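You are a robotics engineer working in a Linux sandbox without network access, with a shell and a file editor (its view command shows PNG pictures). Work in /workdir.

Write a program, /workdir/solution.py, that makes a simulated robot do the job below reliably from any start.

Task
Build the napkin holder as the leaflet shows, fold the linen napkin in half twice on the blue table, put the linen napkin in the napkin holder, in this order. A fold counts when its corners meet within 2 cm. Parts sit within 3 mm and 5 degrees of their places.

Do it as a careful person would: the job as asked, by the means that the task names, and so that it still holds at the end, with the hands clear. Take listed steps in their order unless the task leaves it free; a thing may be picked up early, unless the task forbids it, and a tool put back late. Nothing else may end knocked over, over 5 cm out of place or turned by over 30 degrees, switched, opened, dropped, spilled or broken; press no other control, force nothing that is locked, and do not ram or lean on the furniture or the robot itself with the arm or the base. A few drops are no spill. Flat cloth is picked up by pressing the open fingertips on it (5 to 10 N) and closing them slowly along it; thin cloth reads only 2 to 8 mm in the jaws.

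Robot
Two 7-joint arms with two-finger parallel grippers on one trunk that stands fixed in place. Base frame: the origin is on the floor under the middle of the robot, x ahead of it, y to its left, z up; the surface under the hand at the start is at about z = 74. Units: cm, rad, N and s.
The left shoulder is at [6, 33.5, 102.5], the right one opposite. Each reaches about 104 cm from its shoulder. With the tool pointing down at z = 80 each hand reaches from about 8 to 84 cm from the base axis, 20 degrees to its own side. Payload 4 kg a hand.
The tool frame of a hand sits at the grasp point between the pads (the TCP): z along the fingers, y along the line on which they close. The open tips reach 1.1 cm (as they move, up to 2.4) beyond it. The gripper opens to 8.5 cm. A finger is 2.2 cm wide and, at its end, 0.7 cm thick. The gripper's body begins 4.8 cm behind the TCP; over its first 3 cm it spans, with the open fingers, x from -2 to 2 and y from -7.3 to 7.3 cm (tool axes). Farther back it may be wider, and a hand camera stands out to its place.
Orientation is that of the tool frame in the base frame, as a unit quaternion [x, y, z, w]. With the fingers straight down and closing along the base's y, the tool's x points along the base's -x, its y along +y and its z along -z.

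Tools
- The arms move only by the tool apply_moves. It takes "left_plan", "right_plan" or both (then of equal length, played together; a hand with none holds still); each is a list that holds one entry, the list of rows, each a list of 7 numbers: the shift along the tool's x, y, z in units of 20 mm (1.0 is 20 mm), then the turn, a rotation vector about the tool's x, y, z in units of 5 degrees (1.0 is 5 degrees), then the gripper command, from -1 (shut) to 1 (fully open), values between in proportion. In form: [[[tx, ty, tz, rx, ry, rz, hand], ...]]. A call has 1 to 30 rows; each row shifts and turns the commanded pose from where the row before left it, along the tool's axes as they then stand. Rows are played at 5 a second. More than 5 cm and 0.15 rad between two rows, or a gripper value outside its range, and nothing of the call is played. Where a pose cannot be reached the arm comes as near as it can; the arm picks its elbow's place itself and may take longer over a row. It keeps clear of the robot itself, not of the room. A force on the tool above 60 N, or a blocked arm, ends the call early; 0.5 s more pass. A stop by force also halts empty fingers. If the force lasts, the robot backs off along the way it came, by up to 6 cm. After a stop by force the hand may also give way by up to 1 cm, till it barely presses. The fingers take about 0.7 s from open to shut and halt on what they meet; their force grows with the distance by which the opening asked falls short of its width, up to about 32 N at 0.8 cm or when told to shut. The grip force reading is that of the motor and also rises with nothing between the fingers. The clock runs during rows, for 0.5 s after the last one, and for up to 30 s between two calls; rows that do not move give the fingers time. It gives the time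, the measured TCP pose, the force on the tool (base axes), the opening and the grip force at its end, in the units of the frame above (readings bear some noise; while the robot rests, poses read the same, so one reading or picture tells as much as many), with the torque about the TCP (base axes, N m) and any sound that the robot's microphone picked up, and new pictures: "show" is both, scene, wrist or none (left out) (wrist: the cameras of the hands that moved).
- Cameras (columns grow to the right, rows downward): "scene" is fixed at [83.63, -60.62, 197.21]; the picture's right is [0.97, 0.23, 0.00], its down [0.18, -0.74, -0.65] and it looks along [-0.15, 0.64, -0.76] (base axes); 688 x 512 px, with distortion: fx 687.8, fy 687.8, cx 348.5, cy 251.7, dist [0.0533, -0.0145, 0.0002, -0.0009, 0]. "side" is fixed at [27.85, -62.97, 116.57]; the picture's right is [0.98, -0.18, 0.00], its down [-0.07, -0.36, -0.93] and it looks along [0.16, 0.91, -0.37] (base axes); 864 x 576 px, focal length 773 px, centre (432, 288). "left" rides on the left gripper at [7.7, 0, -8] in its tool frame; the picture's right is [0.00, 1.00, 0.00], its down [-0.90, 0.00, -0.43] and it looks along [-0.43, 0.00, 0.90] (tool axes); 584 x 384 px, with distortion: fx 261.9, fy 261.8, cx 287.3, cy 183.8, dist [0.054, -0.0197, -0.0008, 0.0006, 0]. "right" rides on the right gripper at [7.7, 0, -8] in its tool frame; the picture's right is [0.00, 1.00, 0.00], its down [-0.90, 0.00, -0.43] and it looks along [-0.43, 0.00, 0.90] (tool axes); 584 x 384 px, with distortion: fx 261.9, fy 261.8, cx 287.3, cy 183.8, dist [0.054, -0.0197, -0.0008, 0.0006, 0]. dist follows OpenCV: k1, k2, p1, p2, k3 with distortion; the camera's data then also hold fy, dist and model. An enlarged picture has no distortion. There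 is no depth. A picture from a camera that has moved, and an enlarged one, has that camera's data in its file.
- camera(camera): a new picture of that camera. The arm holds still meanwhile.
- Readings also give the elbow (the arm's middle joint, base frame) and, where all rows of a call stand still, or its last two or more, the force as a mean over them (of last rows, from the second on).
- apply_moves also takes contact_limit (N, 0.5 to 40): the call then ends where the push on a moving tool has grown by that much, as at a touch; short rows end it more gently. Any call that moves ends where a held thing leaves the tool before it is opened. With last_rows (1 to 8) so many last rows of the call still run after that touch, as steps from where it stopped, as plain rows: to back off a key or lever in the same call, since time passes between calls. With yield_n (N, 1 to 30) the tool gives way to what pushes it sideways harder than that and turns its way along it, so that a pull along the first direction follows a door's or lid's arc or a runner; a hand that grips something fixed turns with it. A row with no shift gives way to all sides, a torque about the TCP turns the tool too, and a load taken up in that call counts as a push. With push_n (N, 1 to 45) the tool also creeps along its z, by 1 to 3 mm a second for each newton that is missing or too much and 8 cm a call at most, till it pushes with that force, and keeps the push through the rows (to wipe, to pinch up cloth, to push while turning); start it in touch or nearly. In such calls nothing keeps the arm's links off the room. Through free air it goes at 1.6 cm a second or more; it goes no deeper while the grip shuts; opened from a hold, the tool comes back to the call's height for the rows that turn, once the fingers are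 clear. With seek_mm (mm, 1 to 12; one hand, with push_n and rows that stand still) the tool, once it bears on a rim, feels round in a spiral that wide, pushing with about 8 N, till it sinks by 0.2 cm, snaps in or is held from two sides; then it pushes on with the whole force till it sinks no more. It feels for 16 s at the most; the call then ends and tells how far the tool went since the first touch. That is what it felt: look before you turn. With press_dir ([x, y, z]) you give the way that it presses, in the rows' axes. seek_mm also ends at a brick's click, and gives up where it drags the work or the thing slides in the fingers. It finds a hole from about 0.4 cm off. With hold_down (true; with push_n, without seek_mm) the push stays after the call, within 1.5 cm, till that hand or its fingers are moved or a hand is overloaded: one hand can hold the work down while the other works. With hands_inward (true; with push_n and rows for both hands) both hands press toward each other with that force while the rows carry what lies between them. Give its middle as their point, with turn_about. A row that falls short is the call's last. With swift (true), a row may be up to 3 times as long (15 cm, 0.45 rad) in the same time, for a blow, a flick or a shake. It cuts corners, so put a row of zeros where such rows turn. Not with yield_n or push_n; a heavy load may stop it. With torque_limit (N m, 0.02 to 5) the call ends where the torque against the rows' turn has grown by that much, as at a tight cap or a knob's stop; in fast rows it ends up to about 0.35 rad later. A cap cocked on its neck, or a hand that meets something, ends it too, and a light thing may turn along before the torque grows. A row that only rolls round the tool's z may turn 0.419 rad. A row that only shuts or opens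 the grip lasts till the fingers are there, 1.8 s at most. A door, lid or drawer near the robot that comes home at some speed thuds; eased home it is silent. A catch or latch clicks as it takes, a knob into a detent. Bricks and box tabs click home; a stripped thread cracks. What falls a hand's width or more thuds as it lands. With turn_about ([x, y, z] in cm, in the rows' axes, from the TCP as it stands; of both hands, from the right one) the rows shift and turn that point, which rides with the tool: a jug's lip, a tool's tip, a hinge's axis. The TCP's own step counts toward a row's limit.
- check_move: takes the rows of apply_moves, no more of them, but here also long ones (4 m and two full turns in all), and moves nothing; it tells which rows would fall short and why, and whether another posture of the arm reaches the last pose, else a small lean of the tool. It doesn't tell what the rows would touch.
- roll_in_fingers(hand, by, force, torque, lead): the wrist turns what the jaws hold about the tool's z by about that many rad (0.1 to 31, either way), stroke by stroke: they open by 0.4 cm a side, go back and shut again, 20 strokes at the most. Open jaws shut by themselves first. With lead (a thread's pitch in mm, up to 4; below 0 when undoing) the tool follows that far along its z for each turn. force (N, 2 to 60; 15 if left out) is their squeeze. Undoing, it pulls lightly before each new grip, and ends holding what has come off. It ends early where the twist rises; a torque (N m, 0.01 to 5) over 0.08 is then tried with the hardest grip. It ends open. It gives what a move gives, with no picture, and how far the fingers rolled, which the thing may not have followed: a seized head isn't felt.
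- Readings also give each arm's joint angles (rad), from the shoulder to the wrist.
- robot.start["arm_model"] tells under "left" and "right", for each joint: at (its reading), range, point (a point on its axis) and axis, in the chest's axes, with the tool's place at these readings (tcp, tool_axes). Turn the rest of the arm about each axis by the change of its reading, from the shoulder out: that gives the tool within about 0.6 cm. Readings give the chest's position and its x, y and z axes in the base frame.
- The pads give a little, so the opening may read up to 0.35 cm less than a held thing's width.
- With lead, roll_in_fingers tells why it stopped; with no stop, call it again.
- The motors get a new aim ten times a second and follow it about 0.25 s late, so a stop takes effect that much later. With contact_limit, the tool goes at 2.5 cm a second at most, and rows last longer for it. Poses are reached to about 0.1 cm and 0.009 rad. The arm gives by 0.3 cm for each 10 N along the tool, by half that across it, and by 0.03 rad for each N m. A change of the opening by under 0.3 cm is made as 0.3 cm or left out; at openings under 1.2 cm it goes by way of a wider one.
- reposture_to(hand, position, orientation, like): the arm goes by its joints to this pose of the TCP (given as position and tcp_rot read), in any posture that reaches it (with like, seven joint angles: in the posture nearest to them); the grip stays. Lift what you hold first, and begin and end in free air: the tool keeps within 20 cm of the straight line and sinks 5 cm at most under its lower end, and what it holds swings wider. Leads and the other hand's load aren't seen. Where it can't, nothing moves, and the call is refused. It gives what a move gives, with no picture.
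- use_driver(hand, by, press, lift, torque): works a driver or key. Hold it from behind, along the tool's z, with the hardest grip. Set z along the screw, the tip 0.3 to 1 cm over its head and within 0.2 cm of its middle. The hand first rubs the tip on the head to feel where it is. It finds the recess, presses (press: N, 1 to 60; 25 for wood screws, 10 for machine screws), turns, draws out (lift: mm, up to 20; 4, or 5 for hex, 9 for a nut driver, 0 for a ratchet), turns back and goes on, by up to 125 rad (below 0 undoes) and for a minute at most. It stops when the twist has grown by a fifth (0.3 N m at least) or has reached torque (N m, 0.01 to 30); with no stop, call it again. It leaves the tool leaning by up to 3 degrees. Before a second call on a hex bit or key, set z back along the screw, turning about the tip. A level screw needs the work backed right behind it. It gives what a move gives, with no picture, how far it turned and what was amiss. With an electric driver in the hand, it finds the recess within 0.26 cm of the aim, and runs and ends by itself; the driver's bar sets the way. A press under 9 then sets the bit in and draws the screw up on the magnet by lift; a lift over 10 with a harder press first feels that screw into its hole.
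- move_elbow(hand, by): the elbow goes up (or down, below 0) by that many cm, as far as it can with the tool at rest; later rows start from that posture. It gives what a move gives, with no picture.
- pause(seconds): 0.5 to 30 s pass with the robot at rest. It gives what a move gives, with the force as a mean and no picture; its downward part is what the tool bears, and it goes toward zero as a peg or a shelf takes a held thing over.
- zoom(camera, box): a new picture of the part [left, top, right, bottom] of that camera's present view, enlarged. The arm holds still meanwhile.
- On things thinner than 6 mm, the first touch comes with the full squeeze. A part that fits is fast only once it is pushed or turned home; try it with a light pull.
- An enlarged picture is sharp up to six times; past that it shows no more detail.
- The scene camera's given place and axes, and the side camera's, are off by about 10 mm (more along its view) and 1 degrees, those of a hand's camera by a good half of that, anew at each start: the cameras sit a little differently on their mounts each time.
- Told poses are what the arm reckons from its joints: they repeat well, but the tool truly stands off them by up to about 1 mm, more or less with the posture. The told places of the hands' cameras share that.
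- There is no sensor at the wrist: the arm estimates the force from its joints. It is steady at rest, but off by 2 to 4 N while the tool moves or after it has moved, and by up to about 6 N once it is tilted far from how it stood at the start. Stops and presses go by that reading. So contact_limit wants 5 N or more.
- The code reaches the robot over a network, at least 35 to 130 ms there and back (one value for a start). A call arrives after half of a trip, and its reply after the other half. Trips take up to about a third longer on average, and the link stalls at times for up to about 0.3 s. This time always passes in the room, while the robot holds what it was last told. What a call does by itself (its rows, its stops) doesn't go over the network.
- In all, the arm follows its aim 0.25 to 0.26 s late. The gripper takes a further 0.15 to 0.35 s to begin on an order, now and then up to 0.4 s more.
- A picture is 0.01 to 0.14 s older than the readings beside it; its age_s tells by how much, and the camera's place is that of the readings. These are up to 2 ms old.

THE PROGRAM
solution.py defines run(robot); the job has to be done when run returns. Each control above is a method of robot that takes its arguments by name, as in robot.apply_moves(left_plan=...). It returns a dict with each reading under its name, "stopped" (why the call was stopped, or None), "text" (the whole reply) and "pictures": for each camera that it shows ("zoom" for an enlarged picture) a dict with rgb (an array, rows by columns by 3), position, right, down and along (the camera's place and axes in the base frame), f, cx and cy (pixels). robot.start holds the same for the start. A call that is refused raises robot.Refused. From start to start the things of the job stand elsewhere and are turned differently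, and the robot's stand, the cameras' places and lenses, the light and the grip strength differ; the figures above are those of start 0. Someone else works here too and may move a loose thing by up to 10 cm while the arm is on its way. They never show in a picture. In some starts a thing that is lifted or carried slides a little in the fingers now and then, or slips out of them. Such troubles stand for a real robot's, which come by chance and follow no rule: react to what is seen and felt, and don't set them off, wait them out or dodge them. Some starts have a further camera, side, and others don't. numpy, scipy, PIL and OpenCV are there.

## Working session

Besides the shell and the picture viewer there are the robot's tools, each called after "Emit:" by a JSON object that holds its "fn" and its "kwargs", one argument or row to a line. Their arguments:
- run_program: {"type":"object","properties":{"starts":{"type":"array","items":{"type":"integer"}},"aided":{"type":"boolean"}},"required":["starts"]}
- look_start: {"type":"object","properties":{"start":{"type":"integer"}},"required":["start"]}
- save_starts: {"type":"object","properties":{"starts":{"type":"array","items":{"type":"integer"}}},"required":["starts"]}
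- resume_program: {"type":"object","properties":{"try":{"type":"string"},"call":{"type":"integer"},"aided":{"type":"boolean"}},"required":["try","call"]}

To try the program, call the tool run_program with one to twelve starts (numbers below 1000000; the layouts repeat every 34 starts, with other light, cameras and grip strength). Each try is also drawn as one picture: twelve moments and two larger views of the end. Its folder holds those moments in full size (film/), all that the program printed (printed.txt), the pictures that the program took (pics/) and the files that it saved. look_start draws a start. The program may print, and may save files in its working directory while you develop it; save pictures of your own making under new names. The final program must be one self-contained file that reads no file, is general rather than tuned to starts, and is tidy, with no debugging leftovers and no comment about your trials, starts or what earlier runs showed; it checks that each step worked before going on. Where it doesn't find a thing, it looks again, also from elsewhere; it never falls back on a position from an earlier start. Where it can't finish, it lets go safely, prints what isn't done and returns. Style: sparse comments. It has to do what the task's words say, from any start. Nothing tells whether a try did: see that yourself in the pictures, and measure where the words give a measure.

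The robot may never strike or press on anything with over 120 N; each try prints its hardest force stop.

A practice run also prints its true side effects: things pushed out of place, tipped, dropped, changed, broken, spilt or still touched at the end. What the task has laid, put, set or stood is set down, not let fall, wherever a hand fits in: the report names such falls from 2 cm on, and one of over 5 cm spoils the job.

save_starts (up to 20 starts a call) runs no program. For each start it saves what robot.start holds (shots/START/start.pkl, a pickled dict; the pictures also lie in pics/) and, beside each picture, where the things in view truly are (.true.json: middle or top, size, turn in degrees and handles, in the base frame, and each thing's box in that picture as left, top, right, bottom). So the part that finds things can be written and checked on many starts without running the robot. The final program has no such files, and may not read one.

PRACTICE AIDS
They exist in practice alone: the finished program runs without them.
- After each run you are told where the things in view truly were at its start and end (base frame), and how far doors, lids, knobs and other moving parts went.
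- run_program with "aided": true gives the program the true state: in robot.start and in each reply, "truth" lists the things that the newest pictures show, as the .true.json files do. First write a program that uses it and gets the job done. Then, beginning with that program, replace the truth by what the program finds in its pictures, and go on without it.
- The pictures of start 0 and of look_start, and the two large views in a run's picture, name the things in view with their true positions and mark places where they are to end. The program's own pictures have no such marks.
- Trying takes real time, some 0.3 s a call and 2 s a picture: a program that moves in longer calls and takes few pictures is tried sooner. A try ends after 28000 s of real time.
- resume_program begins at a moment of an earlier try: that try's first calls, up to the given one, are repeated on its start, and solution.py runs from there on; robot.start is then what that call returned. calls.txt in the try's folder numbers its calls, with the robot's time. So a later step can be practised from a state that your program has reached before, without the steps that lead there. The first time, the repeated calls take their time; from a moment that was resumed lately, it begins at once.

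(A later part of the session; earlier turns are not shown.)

```bash
cd /workdir; cat exp.py; cat src/fold.py
```

```text
import os
def ticket(tag):
    for k in range(100):
        try: os.mkdir(f'/tmp/ticket_{tag}_{k}'); return k
        except OSError: pass
def kk(rig):
    rig.left.look(); return np.array(nap(rig)['own_corners'])[ORDER]
def mid_poses(f,outline,w,inset=1.5):
    middle, axis, _, _ = outline.frame(X)
    u, yaw, poses = perp(axis), angle_of(axis) - QUARTER, {}
    for arm, side, least, i in ((f.right, -1, 0.3, 1.5), (f.left, 1, 0.0, inset)):
        spot = outline.hem(middle, u * side) - u * side * i
        ends = [outline.hem(outline.hem(middle, u * side) - u * side * 2.5, axis * end, 1.0) for end in (1, -1)]
        poses[arm] = pinch_pose(arm, at(spot + axis * (axis @ (np.mean(ends, 0) - spot)), TABLE), yaw, w, least)
    return poses
def unjam(f):
    left=f.left; p, R = left.p, left.R; ws=[left.opening]
    for roll in (0.5, -0.5, 0.7, -0.7):
        if left.opening < 0.85: break
        left.go(p + UP * 0.2, R, width=1.8); left.go(p + UP * 0.05, turn(UP, roll) @ R); left.grip(0); left.go(p, R); ws.append(left.opening)
    return ws
def moved(k0,k1):
    d=k1-k0
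    return f"top {d[0,0]:.1f} {-d[3,0]:.1f} excess {d[0,0]-d[1,0]:.1f} {d[2,0]-d[3,0]:.1f}"
def grab(f,poses,w,first,force):
    rig=f.rig
    if tip_of(f.left)[2]>80:
        try: f.pinch(poses,w,first=first,force=force)
        except Mishap: pass
        return
    for a in poses: a.width=w
    rig.move({a:[(p+UP*2.5,R)] for a,(p,R) in poses.items()})
    if first:
        f.gather(poses,w,first); rig.move({a: [(a.p + UP, None)] for a in poses}); rig.play({a: [(a.p, a.R, x) for x in np.linspace(first, w, 4)] for a in poses})
    f.gather(poses,w,0,force=force)
def trial(f,outline,w,first,force,inset):
    rig=f.rig; poses=mid_poses(f,outline,w,inset); k0=np.array(nap(rig)['own_corners'])[ORDER]
    grab(f,poses,w,first,force); wr=f.right.opening; ws=unjam(f); k1=kk(rig)
    n=math.ceil(w/0.9)
    rig.play({a:[(a.p+a.R[:,2]*0.8*(tip_reach(0)-tip_reach(x)),a.R,x) for x in list(np.linspace(0,w+0.5 if w<8 else w,n+1)[1:])+[min(w+0.5,8.5)]*2] for a in poses},push_n=5)
    rig.move({a:[(p+UP*2.5,R)] for a,(p,R) in poses.items()},step=1.5); k2=kk(rig)
    log(f"TRIAL w{w} f{first} F{force} i{inset} | {moved(k0,k1)} | wl {ws} wr {wr} | rest {moved(k0,k2)} v{len(VIEWS)-2}")
def edge_lay(f,y):
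    f.carry(f.across(y, ((-7, 19), (-7, 10), (2, 8), (10, 5), (18.5, 1.4)), 0.3))
    f.release(X, ((0, 0.6), (0.2, 1.5), (0.8, 2.5), (1.5, 3.5), (2.2, 4), (3, 4), (4, 4)))
    f.where = np.array([f.near + 14, y + f.span / 2])
def cycle(f,outline,way,w,inset,drift,tilt,force,y):
    rig=f.rig; middle, axis, _, width = outline.frame(way)
    u,poses=perp(axis),{}; yaw=angle_of(u)-math.pi
    for arm, side, least in ((f.right, -1, 0.3 if way[0] else 0.1), (f.left, 1, 0.0)):
        s = at(outline.hem(middle + u * side * (width / 2 - 1.9), axis, 0.8) - axis * inset,TABLE)
        p,R=pinch_pose(arm, s, yaw, w, least)
        T=Rot.from_rotvec(np.cross(-UP,at(-axis,0))*tilt).as_matrix()
        poses[arm]=(s+T@(p-s)+UP*abs(tilt)*(w/2+0.5),T@R)
    log(f"CYCLE way {way} w{w} i{inset} d{drift} t{tilt} F{force}")
    f.pinch(poses,w,drift=at(-drift*axis,0),force=force)
    start, angle = f.take_up_line()
    f.carry([f.hold(start - axis, angle, 8), f.hold(start - axis * 5, angle, 20)]); dbg('hung',f)
    if not way[0]: f.carry(f.across(y,((5,20),)))
    edge_lay(f,y)
    return f.see(36,0)
TRIALS=[(8.5,None,8,1.5),(8.5,5,8,1.5),(8.5,None,18,1.5),(6.2,None,8,1.5),(6.2,None,18,1.5),(4.6,None,14,1.5),(7.2,None,12,0.7)]
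CYCLES=[(6.4,2.5,3.2,0,8),(6.4,2.5,3.2,0.1,8),(8.5,3.5,4.2,0,8),(6.4,2.5,0,0.05,8),(6.4,2.5,3.2,0,18),(4.6,1.6,2.3,0.1,16)]
def stow(f,middles):
    rig=f.rig; v=V
    dbg('flat',f); f.fold_once(*middles); o=f.see(40,0)
    if abs(o.frame(X)[2]-SIDE-0.6)>1.5 or abs(o.frame(X)[3]-SIDE/2-0.3)>1.5: raise Mishap('F1')
    if v%3:
        for k in range(7): trial(f,o,*TRIALS[(k+v)%7])
        o=f.see(40,0)
    w,first,force,inset=TRIALS[(0,2,4)[v//3%3]]; k0=np.array(nap(rig)['own_corners'])[ORDER]
    grab(f,mid_poses(f,o,w,inset),w,first,force); ws=unjam(f); log(f"F2 w{w} F{force} {moved(k0,kk(rig))} wl {ws}")
    start, angle = f.take_up_line(-0.1)
    f.carry([f.hold(start, angle, 8), f.hold(start, angle, 19)]); dbg('hung',f)
    y=f.lane+3
    edge_lay(f,y+(5 if v%2 else 0)); o=f.see(36,0); k=0
    try:
        while rig.last['t']<LIMIT+200 and max(o.frame(X)[2:])<23:
            o=cycle(f,o,-Y if v%2 and k==0 else X,*CYCLES[(k+v//2)%6],y); k+=1
    except Mishap as m: log('stop',m); f.put_down()
Folder.fold_and_stow=stow
def run(robot):
    global LIMIT,V
    rig=Rig(robot); V=ticket('047'); log('variant',V,time.ctime())
    try:
        b=Builder(rig); b.build(); b.make_room()
        f=Folder(rig,b.room,b.base,b.seated()); log('lane',round(f.lane,1),round(f.near,1),time.ctime())
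        LIMIT=rig.last['t']+330
        f.work()
    except Exception: log(traceback.format_exc())
    log('DONE',time.ctime())


class Mishap(Exception):
    """A step with the napkin did not work; the work goes on from a fresh look."""


class Folder:
    """Spreads the napkin, folds it twice and lays it in the holder, with both hands."""

    def __init__(self, rig, room, base, parts):
        self.rig, self.left, self.right = rig, rig.left, rig.right
        self.hands = (rig.left, rig.right)
        self.room, self.base, self.solids = room, base, [base] + parts
        self.near, self.span, self.misses = room.near - 0.5, SIDE - 2.6, 0
        self.grid = grid = Grid((self.near - 2, -22), (self.near + 56, 104), 0.15)
        self.table = (room.grid.value(room.top, grid.xy) > 0.5) & ~grid.fill(base.footprint(), 0.5)
        self.lane = self.find_lane()
        self.outside = max(self.near - 7, 21)
        self.track = max(self.lane + 1, min(self.lane + 6, 30))
        self.where = np.array([self.near + 19, 76.0])
        self.parked = at(base.centre[:2] - (5, 5), 100), down(-2.2)

    def clearance(self, pose, width=0.0, leaflet=True):
        points = hand_points(*pose, width, dense=True)
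        return min([self.room.leaflet_gap(points).min()] * leaflet + [s.gap(points).min() for s in self.solids])

    def find_lane(self):
        """The least y of the napkin's right hem that the leaning right hand allows."""
        for y in np.arange(self.base.footprint()[:, 1].max() + 3, 44, 0.5):
            poses = [self.drawn(y + 1)[self.right], self.hold((self.near + 3, y + 2), 0, 1.6, 0.3)[self.right],
                     pinch_pose(self.right, np.array([self.near + 20, y + 1, TABLE]), -QUARTER, 3.8, 0.3)]
            if min(self.clearance(pose, 3.8, False) for pose in poses) > 0.9:
                break
        return float(y)

    def hold(self, start, angle, height, back=0.0, splay=(0.0, 0.3)):
        """Both hands on a line from the right fingertips at start; back swings the tips against the way of laying."""
        u = heading(angle)
        return {self.left: tip_pose(self.left, at(start + u * self.span, TABLE + height), angle - math.pi, perp(u) * back - u * splay[0]),
                self.right: tip_pose(self.right, at(start, TABLE + height), angle - math.pi, perp(u) * back + u * splay[1])}

    def drawn(self, y):
        """Both hands far out and low over the table, at the end of a draw."""
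        start = np.array([self.near + 33.3, y])
        return {**self.hold(start, QUARTER, 2.2, -0.2), self.right: tip_pose(self.right, at(start, TABLE + 2.2), self.right.bearing(start) - math.pi + 0.15)}

    def across(self, y, path, back=0.0):
        """Stations for both hands, side by side, from pairs of the distance from the near edge and the height."""
        return [self.hold(np.array([max(self.near + d, self.outside), y]), QUARTER, height, back) for d, height in path]

    def carry(self, stations, step=3.0):
        arms = list(stations[0])
        stopped = self.rig.move({arm: [s[arm] for s in stations] for arm in arms}, step)
        if stopped or min(arm.opening for arm in arms) < 0.05 or max(dist(arm.p, stations[-1][arm][0]) for arm in arms) > 3:
            raise Mishap("the napkin was not carried as planned")

    def take_up_line(self, slack=0.0):
        """Notes the distance between the pinches; gives the line that they lie on."""
        start, end = tip_of(self.right)[:2], tip_of(self.left)[:2]
        self.span = dist(start, end) - slack
        return start, angle_of(end - start)

    def see(self, height=42, spread=8.0, park=True):
        """The outline of the napkin, looked for around where it should be."""
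        left, right, grid = self.left, self.right, self.grid
        lowest, seen = np.ones(grid.xy.shape[:2], np.float32), np.zeros(grid.xy.shape[:2], bool)
        spots = [self.where + Y * s for s in sorted({-spread, spread}, key=lambda s: abs(self.where[1] + s - left.p[1]))]
        spares = [np.array([self.near + 20, y]) for y in (self.lane + 10, self.lane + 35, 88)]
        left.width = 8.5
        for k in range(7):
            goals = {left: [raised(left, 86), overhead(left, spots.pop(0), height)]}
            if park and k == 0:
                goals[right] = [raised(right, 88), self.parked]
            self.rig.move(goals)
            view = left.look()
            layer, ok = grid.seen(view, yellow(view), TABLE + 0.15)
            lowest, seen = np.where(ok, np.minimum(lowest, layer), lowest), seen | ok
            if spots:
                continue
            mask = largest(grid.grown(grid.grown((lowest > 0) & seen & self.table, -0.6), 0.6))
            mask = grid.grown(mask, 0.6) & (lowest > 0) & seen & self.table
            beyond = grid.grown(mask, 0.6) & self.table & ~seen
            if mask.sum() * grid.cell ** 2 < 60:
                if not spares:
                    break
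                spots = [spares.pop(0)]
            elif beyond.sum() > 20 and k < 5 and park:
                spots = [np.median(grid.xy[beyond], 0)]
            else:
                outline = Outline(grid, mask, seen & self.table)
                self.where = outline.centre
                dbg('seen', self, outline)
                return outline
        raise Trouble("the napkin was not found on the table")

    def gather(self, poses, width, end=0.0, drift=np.zeros(3), force=8):
        """Presses the open fingertips on the cloth and closes them slowly; the hands drift meanwhile."""
        rig, n = self.rig, math.ceil((width - end) / 0.9)
        rig.move({a: [(p + UP * 0.6, R), (p + UP * 0.3, R)] for a, (p, R) in poses.items()}, step=0.7)
        rig.play({a: [(a.p, a.R, width)] * 5 for a in poses}, push_n=force)
        shares = np.clip(np.arange(n + 4) / n, 0, 1)
        widths = width + (end - width) * shares
        # The tips reach farther as they close, so the hand backs off in step.
        backs = [0.8 * (tip_reach(w) - tip_reach(width)) for w in widths]
        rig.play({a: [(a.p + drift * t - a.R[:, 2] * b, a.R, w) for t, b, w in zip(shares, backs, widths[1:])] for a in poses}, push_n=force)

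    def pinch(self, poses, width, first=None, drift=np.zeros(3), force=8):
        """Picks the cloth up; with first, a stroke to that opening comes before, which makes the tuft taller."""
        rig = self.rig
        for arm in poses:
            arm.width = width
        rig.move({a: [raised(a, 86), within(a, at(p, 86.5), R), (p + UP * 2.5, R)] for a, (p, R) in poses.items()})
        if max(dist(a.p, p + UP * 2.5) for a, (p, R) in poses.items()) > 0.8:
            raise Mishap("the hands did not reach the napkin")
        if first:
            self.gather(poses, width, first)
            rig.move({a: [(a.p + UP, None)] for a in poses})
            rig.play({a: [(a.p, a.R, w) for w in np.linspace(first, width, 4)] for a in poses})
        self.gather(poses, width, 0, drift, force)
        dbg('pinched', self, poses)
        if min(a.opening for a in poses) < 0.05:
            raise Mishap("a pinch came up empty")

    def test_grip(self, arms):
        self.carry([{a: within(a, a.p + UP * 3, a.R) for a in arms}], 1.5)

    def let_go(self, arms, width=4.0):
        self.rig.play({a: [(a.p, a.R, w) for w in (width / 2, width, width, width)] for a in arms})
        self.rig.move({a: [(a.p - a.R[:, 2] * 6, None), within(a, a.p - a.R[:, 2] * 8 + UP * 8 - at(X, 0) * 6, a.R)] for a in arms}, step=3)

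    def lowest_corner(self, plumb):
        """The lowest point of the hanging napkin, from two places of the right hand's camera."""
        right, lines = self.right, []
        way = heading(right.bearing(plumb))
        right.width = 8.5
        for side in (5, -5):
            right.go(at(plumb - way * 15 + perp(way) * side, 96), down(angle_of(way) - math.pi, way * 1.15))
            self.rig.call("pause", seconds=1.0)
            view = right.look()
            cloth = np.argwhere(cv2.morphologyEx(((yellow(view) > 0) & (view.free > 0)).astype(np.uint8), cv2.MORPH_OPEN, np.ones((3, 3))))
            ground = view.ground(cloth[:, ::-1], TABLE)
            over_table = self.grid.value(self.grid.grown(self.table, -2.0) & (self.grid.xy[..., 0] < self.room.foot[0] - 3), ground) > 0.5
            mask = np.zeros(view.free.shape, bool)
            mask[tuple(cloth[over_table].T)] = True
            if mask.sum() < 300:
                return None
            rays = view.rays(np.argwhere(largest(mask))[:, ::-1])
            rays /= np.linalg.norm(rays, axis=1, keepdims=True)
            lines.append((view.pos, unit(rays[np.argsort(rays[:, 2] / (rays[:, :2] @ way))[:8]].mean(0))))
        across = [np.eye(3) - np.outer(d, d) for _, d in lines]
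        tip = np.linalg.solve(sum(across), sum(m @ p for m, (p, _) in zip(across, lines)))
        dbg('lowest', self, tip, np.linalg.norm(across[0] @ (tip - lines[0][0])))
        return tip if np.linalg.norm(across[0] @ (tip - lines[0][0])) < 1.2 and dist(tip[:2], plumb) < 13 else None

    def inset(self):
        """How far inside a hem to pinch: both fingertips on the cloth, and deeper after a miss."""
        return 2.2 + 0.6 * (self.misses % 3)

    def hang(self, outline, plumb):
        """Lifts the napkin by a hem near a corner."""
        left = self.left
        options = []
        for score, k in outline.corners() or [(0, int(np.argmax(outline.seen)))]:
            for sense in (1, -1):
                run = outline.straight(k, sense)[0]
                j = (k + sense * int(np.clip(run - 1.5, 6.5, 8.5) / Outline.STEP)) % len(outline.points)
                spot = at(outline.points[j] + outline.inward(j) * self.inset(), TABLE)
                for yaw in angle_of(outline.inward(j)) + np.array([QUARTER, -QUARTER]):
                    pose = pinch_pose(left, spot, yaw, 3.4)
                    if outline.seen[j] and self.clearance(pose, 3.4) > 0.8 and left.stretch(*pose) < 0:
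                        options.append((score + 0.3 * min(run, 11) + 0.5 * min(left.wrist_room(*pose), 2), yaw, pose))
        if not options:
            raise Trouble("the napkin lies out of reach")
        _, yaw, pose = sorted(options, key=lambda o: -o[0])[2 * self.misses % len(options)]
        self.pinch({left: pose}, 3.4)
        self.test_grip([left])
        self.carry([{left: tip_pose(left, at(tip_of(left), 88), yaw)}, {left: tip_pose(left, at((tip_of(left)[:2] + plumb) / 2, 112), -QUARTER)},
                    {left: tip_pose(left, at(plumb, 122), -QUARTER)}], 3.5)

    def catch_corner(self, plumb):
        """Takes the lowest corner of the hanging napkin with the right hand."""
        left, right = self.left, self.right
        for z in (133, 125, 117, 130, 121, 109):
            self.carry([{left: tip_pose(left, at(plumb, z), -QUARTER)}])
            tip = self.lowest_corner(plumb)
            if tip is None:
                continue
            if tip[2] < 86:
                self.carry([{left: tip_pose(left, tip_of(left) + UP * (86 - tip[2]), -QUARTER)}], 1.5)
                tip = at(tip, 86)
            way = heading(right.bearing(tip))
            R = down(angle_of(way) - math.pi, way * 1.35)
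            p = tip + UP * 2.0 - R[:, 2] * 0.4
            right.via([(p - R[:, 2] * 7, R), (p, R)], step=2)
            right.grip(0, rows=4)
            right.grip(0)
            dbg('got', self)
            if right.opening > 0.05:
                self.span = 0.97 * dist(tip_of(left), tip + UP * 2.0)
                return
            right.go(p - R[:, 2] * 8, width=8.5)
        raise Mishap("the napkin's lowest corner was not caught")

    def tauten(self, reach=SIDE - 2.5):
        """Moves the left hand outward until the hem between the hands pulls."""
        if self.span < reach - 1.5:
            pulled = self.left.go(self.left.p + at(Y, 0) * (reach - self.span), step=0.4, contact_limit=7)
            self.take_up_line(1.2 if pulled else 0)
            dbg('taut', self, bool(pulled), round(self.span, 1), self.left.force)

    def draw(self, y):
        """Draws the hanging napkin over the table's near edge, so that it lies out behind the hands."""
        self.carry(self.across(y, ((5, 39), (-7, 38), (-7, 19), (5, 11))), 3.4)
        self.carry(self.across(y, ((23, 9),)) + [self.drawn(y)], 2.4)
        self.where = np.array([self.near + 19, y + SIDE / 2 - 1])

    def corner_pinch(self, arm, corner, along, inward):
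        return pinch_pose(arm, at(corner + along * 1.3 + inward * self.inset(), TABLE), angle_of(inward) - QUARTER, 3.4)

    def shake_out(self, outline):
        """Gets two neighbouring corners of a crumpled napkin into the hands, and draws it out."""
        left, right = self.left, self.right
        plumb = np.array([self.near + 12, 53.0])
        self.hang(outline, plumb)
        self.catch_corner(plumb)
        self.draw(self.track + 2)
        self.let_go([left], 3.5)
        self.where = np.array([self.near + 12, self.track + 24])
        outline, held = self.see(40, 0, park=False), tip_of(right)[:2]
        # The first corner along the outline has no cloth lying on its hem.
        first, poses = np.argmin(np.linalg.norm(outline.points - held, axis=1)), []
        for k in sorted((k for _, k in outline.corners()), key=lambda k: (first - k) % len(outline.points)):
            corner, along = outline.points[k], outline.straight(k, 1)[1]
            p, R = self.corner_pinch(left, corner, along, perp(along))
            if 23 < dist(corner, held) < 38 and corner[0] < held[0] - 9 and corner[1] > held[1] + 6:
                poses += [(p, R)] * bool(min(apart((p + UP * z, R), (right.p, right.R)) for z in (0, 10)) > 3)
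        ends = self.near_ends(outline)
        if not poses or ends and dist(*outline.points[ends]) > 30 and outline.points[ends, 0].max() < held[0] - 9:
            return self.let_go([right])
        self.pinch({left: poses[0]}, 3.4)
        self.test_grip([left])
        start, angle = self.take_up_line()
        self.carry([{arm: within(arm, at(arm.p, 88), arm.R) for arm in self.hands},
                    self.hold(np.array([self.near + 19, self.track]), (angle + QUARTER) / 2, 26)] + self.across(self.track, ((10, 36),)))
        self.tauten()
        self.draw(self.track)
        self.let_go(self.hands)

    def near_ends(self, outline):
        """The two near corners of the outline, if both hands can take them."""
        ends = [outline.farthest(-X - 0.8 * Y), outline.farthest(-X + 0.8 * Y)]
        right, left = outline.points[ends]
        if 15 < dist(right, left) < 44 and left[1] - right[1] > 12:
            poses = self.end_pinches(outline, ends)
            dbg('ends', self, right, left, outline.seen[ends], [(round(self.clearance(pose, 3.4), 1), round(-pose[1][2, 2], 2)) for pose in poses.values()])
            if apart(*poses.values()) > 1 and all(self.clearance(pose, 3.4) > 0.3 and -pose[1][2, 2] > 0.6 for pose in poses.values()):
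                return ends
        return None

    def end_pinches(self, outline, ends):
        u, poses = unit(np.diff(outline.points[ends], axis=0)[0]), {}
        for arm, k in zip((self.right, self.left), ends):
            inward = unit(unit(outline.along(k, 3) - outline.points[k]) + unit(outline.along(k, -3) - outline.points[k]) + outline.inward(k))
            spot = outline.points[k] + inward * 1.8 - perp(u) * (self.inset() - 1.2)
            poses[arm] = pinch_pose(arm, at(spot, TABLE), QUARTER + np.clip(angle_of(u) - QUARTER, -0.5, 0.5) - math.pi, 3.4)
        return poses

    def draw_again(self, outline, ends):
        self.pinch(self.end_pinches(outline, ends), 3.4)
        self.test_grip(self.hands)
        start, angle = self.take_up_line()
        self.carry([self.hold(start + X * 2, angle, 12)] + self.across(self.track, ((10, 34),)))
        self.tauten()
        self.draw(self.track)
        self.let_go(self.hands)

    def middles(self, outline, ends):
        """The middles of the side hems, if all lies flat but for the far hem, which a draw leaves turned over."""
        hems = [outline.along(k, sense * np.arange(0, 22, Outline.STEP)) for k, sense in zip(ends, (1, -1))]
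        right, left = [hem[np.argmin(np.abs(np.linalg.norm(hem - hem[0], axis=1) - SIDE / 2 + 0.1))] for hem in hems]
        straight = min(outline.straight(k, sense, 0.7)[0] for k, sense in zip(ends, (1, -1)))
        skew = dist(hems[0][0], left) - dist(hems[1][0], right)
        widths = np.array([dist(right, left), dist(*outline.points[ends])])
        dbg('middles', self, round(straight, 1), round(skew, 2), widths, round(outline.area / SIDE ** 2, 3), right, left)
        if straight > 25 and abs(skew) < 1.6 and np.abs(widths - SIDE + 0.2).max() < 0.8 and abs(angle_of(left - right) - QUARTER) < 0.25:
            return right, left
        return None

    def release(self, ahead, steps):
        """Opens the fingers while they move on, so that the tuft falls forward."""
        self.rig.play({a: [(*within(a, a.p + at(ahead * d, 0), a.R), w) for d, w in steps] for a in self.hands})
        self.rig.move({a: [within(a, a.p + at(ahead * 0.8, z), a.R) for z in (3, 12)] for a in self.hands}, step=2)

    def fold_once(self, right, left):
        u = unit(left - right)
        yaw = angle_of(u) - math.pi
        self.pinch({self.right: pinch_pose(self.right, at(right + u * 1.0, TABLE), yaw, 3.8, 0.15),
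                    self.left: pinch_pose(self.left, at(left - u * 1.1, TABLE), yaw, 3.8)}, 3.8)
        self.test_grip(self.hands)
        start, angle = self.take_up_line(-0.1)
        depth = min(self.room.leaflet_gap(at((self.near, self.lane + dy), TABLE)) for dy in (0, 18)) / 0.81
        end = np.array([self.near + 2 + np.clip((depth - SIDE) / 2, 1, 2.5), self.lane + 2])
        run, splay = min(27, math.sqrt(100 ** 2 - (end[0] - 6) ** 2) - 33.5 - end[1]), (-0.2, 0.3)
        self.carry([self.hold(start, angle, 8), self.hold(start, angle, 20)])
        # The table's edge combs the far hem open.
        self.carry(self.across(self.track, ((-7, 20), (-7, 10), (2, 8), (18, 8)), 0.3))
        dbg('combed', self)
        self.carry(self.across(self.track, ((19, 22),)) + [self.hold(end + [5, 10], 0.8, 23, 0.1), self.hold(end + Y * run, 0, 22, 0.3, splay)], 2.8)
        dbg('hung', self)
        # A shallow touchdown keeps the hems from turning under.
        self.carry([self.hold(end + Y * d, 0, h, 0.3, splay) for d, h in ((run, 21), (run - 0.5, 17.4), (13, 13.6), (7, 7), (0, 1.6))], 2)
        self.release(-Y, ((0, 0.5), (0, 1.0), (0.2, 1.4), (0.5, 1.8), (0.8, 2), (1, 2)))
        self.where = end + (self.span / 2, 7)

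    def fold_twice(self, outline):
        middle, axis, _, _ = outline.frame(X)
        u, yaw, left, poses = perp(axis), angle_of(axis) - QUARTER, self.left, {}
        for arm, side, least in ((self.right, -1, 0.3), (left, 1, 0.0)):
            spot = outline.hem(middle, u * side) - u * side * 1.5
            ends = [outline.hem(spot - u * side, axis * end, 1.0) for end in (1, -1)]
            poses[arm] = pinch_pose(arm, at(spot + axis * (axis @ (np.mean(ends, 0) - spot)), TABLE), yaw, 8.5, least)
        self.pinch(poses, 8.5, first=5)
        # A loop of cloth may stand crosswise between the pads, which then do not hold the lower layer.
        p, R = left.p, left.R
        for roll in (0.5, -0.5, 0.7, -0.7):
            if left.opening < 0.85:
                break
            left.go(p + UP * 0.2, R, width=1.8)
            left.go(p + UP * 0.05, turn(UP, roll) @ R)
            left.grip(0)
            left.go(p, R)
            dbg('unjam', self, roll, left.opening)
        start, angle = self.take_up_line(-0.1)
        self.carry([self.hold(start, angle, 8), self.hold(start, angle, 19)])
        dbg('hung', self)
        y = self.lane + 3
        self.carry(self.across(y, ((-7, 19), (-7, 10), (2, 8), (10, 5), (18.5, 1.4)), 0.3))
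        self.release(X, ((0, 0.6), (0.2, 1.5), (0.8, 2.5), (1.5, 3.5), (2.2, 4), (3, 4), (4, 4)))
        self.where = np.array([self.near + 14, y + self.span / 2])

    def lay_in(self, outline):
        """Takes the folded napkin by its last fold and trails it over the holder's side onto the base."""
        middle, axis, _, width = outline.frame(X)
        u, yaw, poses = perp(axis), angle_of(axis) - QUARTER, {}
        for arm, side, least in ((self.right, -1, 0.3), (self.left, 1, 0.0)):
            spot = outline.hem(middle + u * side * (width / 2 - 1.9), axis, 0.8) - axis * 2.5
            poses[arm] = pinch_pose(arm, at(spot, TABLE), yaw, 6.4, least)
        self.pinch(poses, 6.4, drift=at(-3.2 * axis, 0))
        start, angle = self.take_up_line()
        self.carry([self.hold(start - axis, angle, 8), self.hold(start - axis * 5, angle, 20)])
        dbg('hung', self)
        angle = QUARTER + wrap(self.base.yaw, QUARTER)
        u = heading(angle)
        ahead, start = -perp(u), self.base.centre[:2] - u * self.span / 2
        self.carry([self.hold(start + ahead * d, angle, h, b) for d, h, b in ((-23, 20, 0), (-23, 13, 0), (-11, 10, 0.1), (-3, 7, 0.2), (4, 3.4, 0.3))])
        self.release(ahead, ((0, 0.6), (0.2, 1.5), (0.8, 2.5), (1.5, 3.5), (2.2, 4), (3, 4)))
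        dbg('end', self)

    def put_down(self):
        """Lays whatever the hands hold on the table, and lets go."""
        rig, arms = self.rig, [a for a in self.hands if 0.05 < a.opening < 1.4]
        if any(tip_of(a)[2] > TABLE + 5 or tip_of(a)[0] < self.near for a in arms):
            if len(arms) == 1:
                idle = self.right if arms == [self.left] else self.left
                idle.go(*within(idle, idle.p - idle.R[:, 2] * 3 + UP * 4, idle.R), width=4)
                idle.via([raised(idle, 90), self.parked if idle is self.right else tip_pose(idle, (self.near + 14, 82, 100), -QUARTER)])
            self.span = min(dist(tip_of(self.left), tip_of(self.right)), 44)
            rig.move({a: [within(a, a.p + at(X, 1) * max(self.near + 8 - a.p[0], 0), a.R)] for a in arms}, 3)
            for d, height in ((12, 48 if len(arms) == 1 else 38), (15, 22), (22, 3)):
                start = at((self.near + d, self.track + (8 if arms == [self.right] else 22)), TABLE + height)
                poses = self.across(self.track, ((d, height),))[0] if len(arms) == 2 else {arms[0]: tip_pose(arms[0], start, -2.0)}
                rig.move({a: [poses[a]] for a in arms}, 3)
            self.where = np.array([self.near + 16, self.track + 16])
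        elif arms:
            rig.move({a: [(a.p + UP * min(0, TABLE + 1.8 - tip_of(a)[2]), None)] for a in arms}, 1.5)
        self.let_go([a for a in self.hands if a in arms or tip_of(a)[2] < TABLE + 12] or [self.left])

    def fold_and_stow(self, middles):
        dbg('flat', self)
        self.fold_once(*middles)
        outline = self.see(40, 0)
        _, _, length, width = outline.frame(X)
        if abs(length - SIDE - 0.6) > 1.5 or abs(width - SIDE / 2 - 0.3) > 1.5:
            raise Mishap("the first fold is not even")
        self.fold_twice(outline)
        outline = self.see(36, 0)
        _, _, length, width = outline.frame(X)
        if max(length, width) > SIDE / 2 + 2.5:
            raise Mishap("the second fold is not even")
        self.lay_in(outline)

    def work(self):
        areas = []
        while dbg('go_on', self):
            try:
                outline = self.see()
                area = outline.area / SIDE ** 2
                ends = self.near_ends(outline) if area > 0.42 else None
                middles = ends and area > 0.87 and self.middles(outline, ends)
                if middles:
                    areas = []
                    return self.fold_and_stow(middles)
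                stuck = areas and area < areas[-1] + 0.03 and (area < 0.87 or len(areas) > 3)
                dbg('round', self, int(bool(ends and not stuck)))
                if ends and not stuck:
                    self.draw_again(outline, ends)
                    areas.append(area)
                else:
                    self.shake_out(outline)
                    areas = []
                self.misses = 0
            except Mishap as mishap:
                print("Starting over:", mishap)
                dbg('mishap', self, mishap)
                self.misses += 1
                self.put_down()
        raise Trouble("the napkin could not be folded")
```

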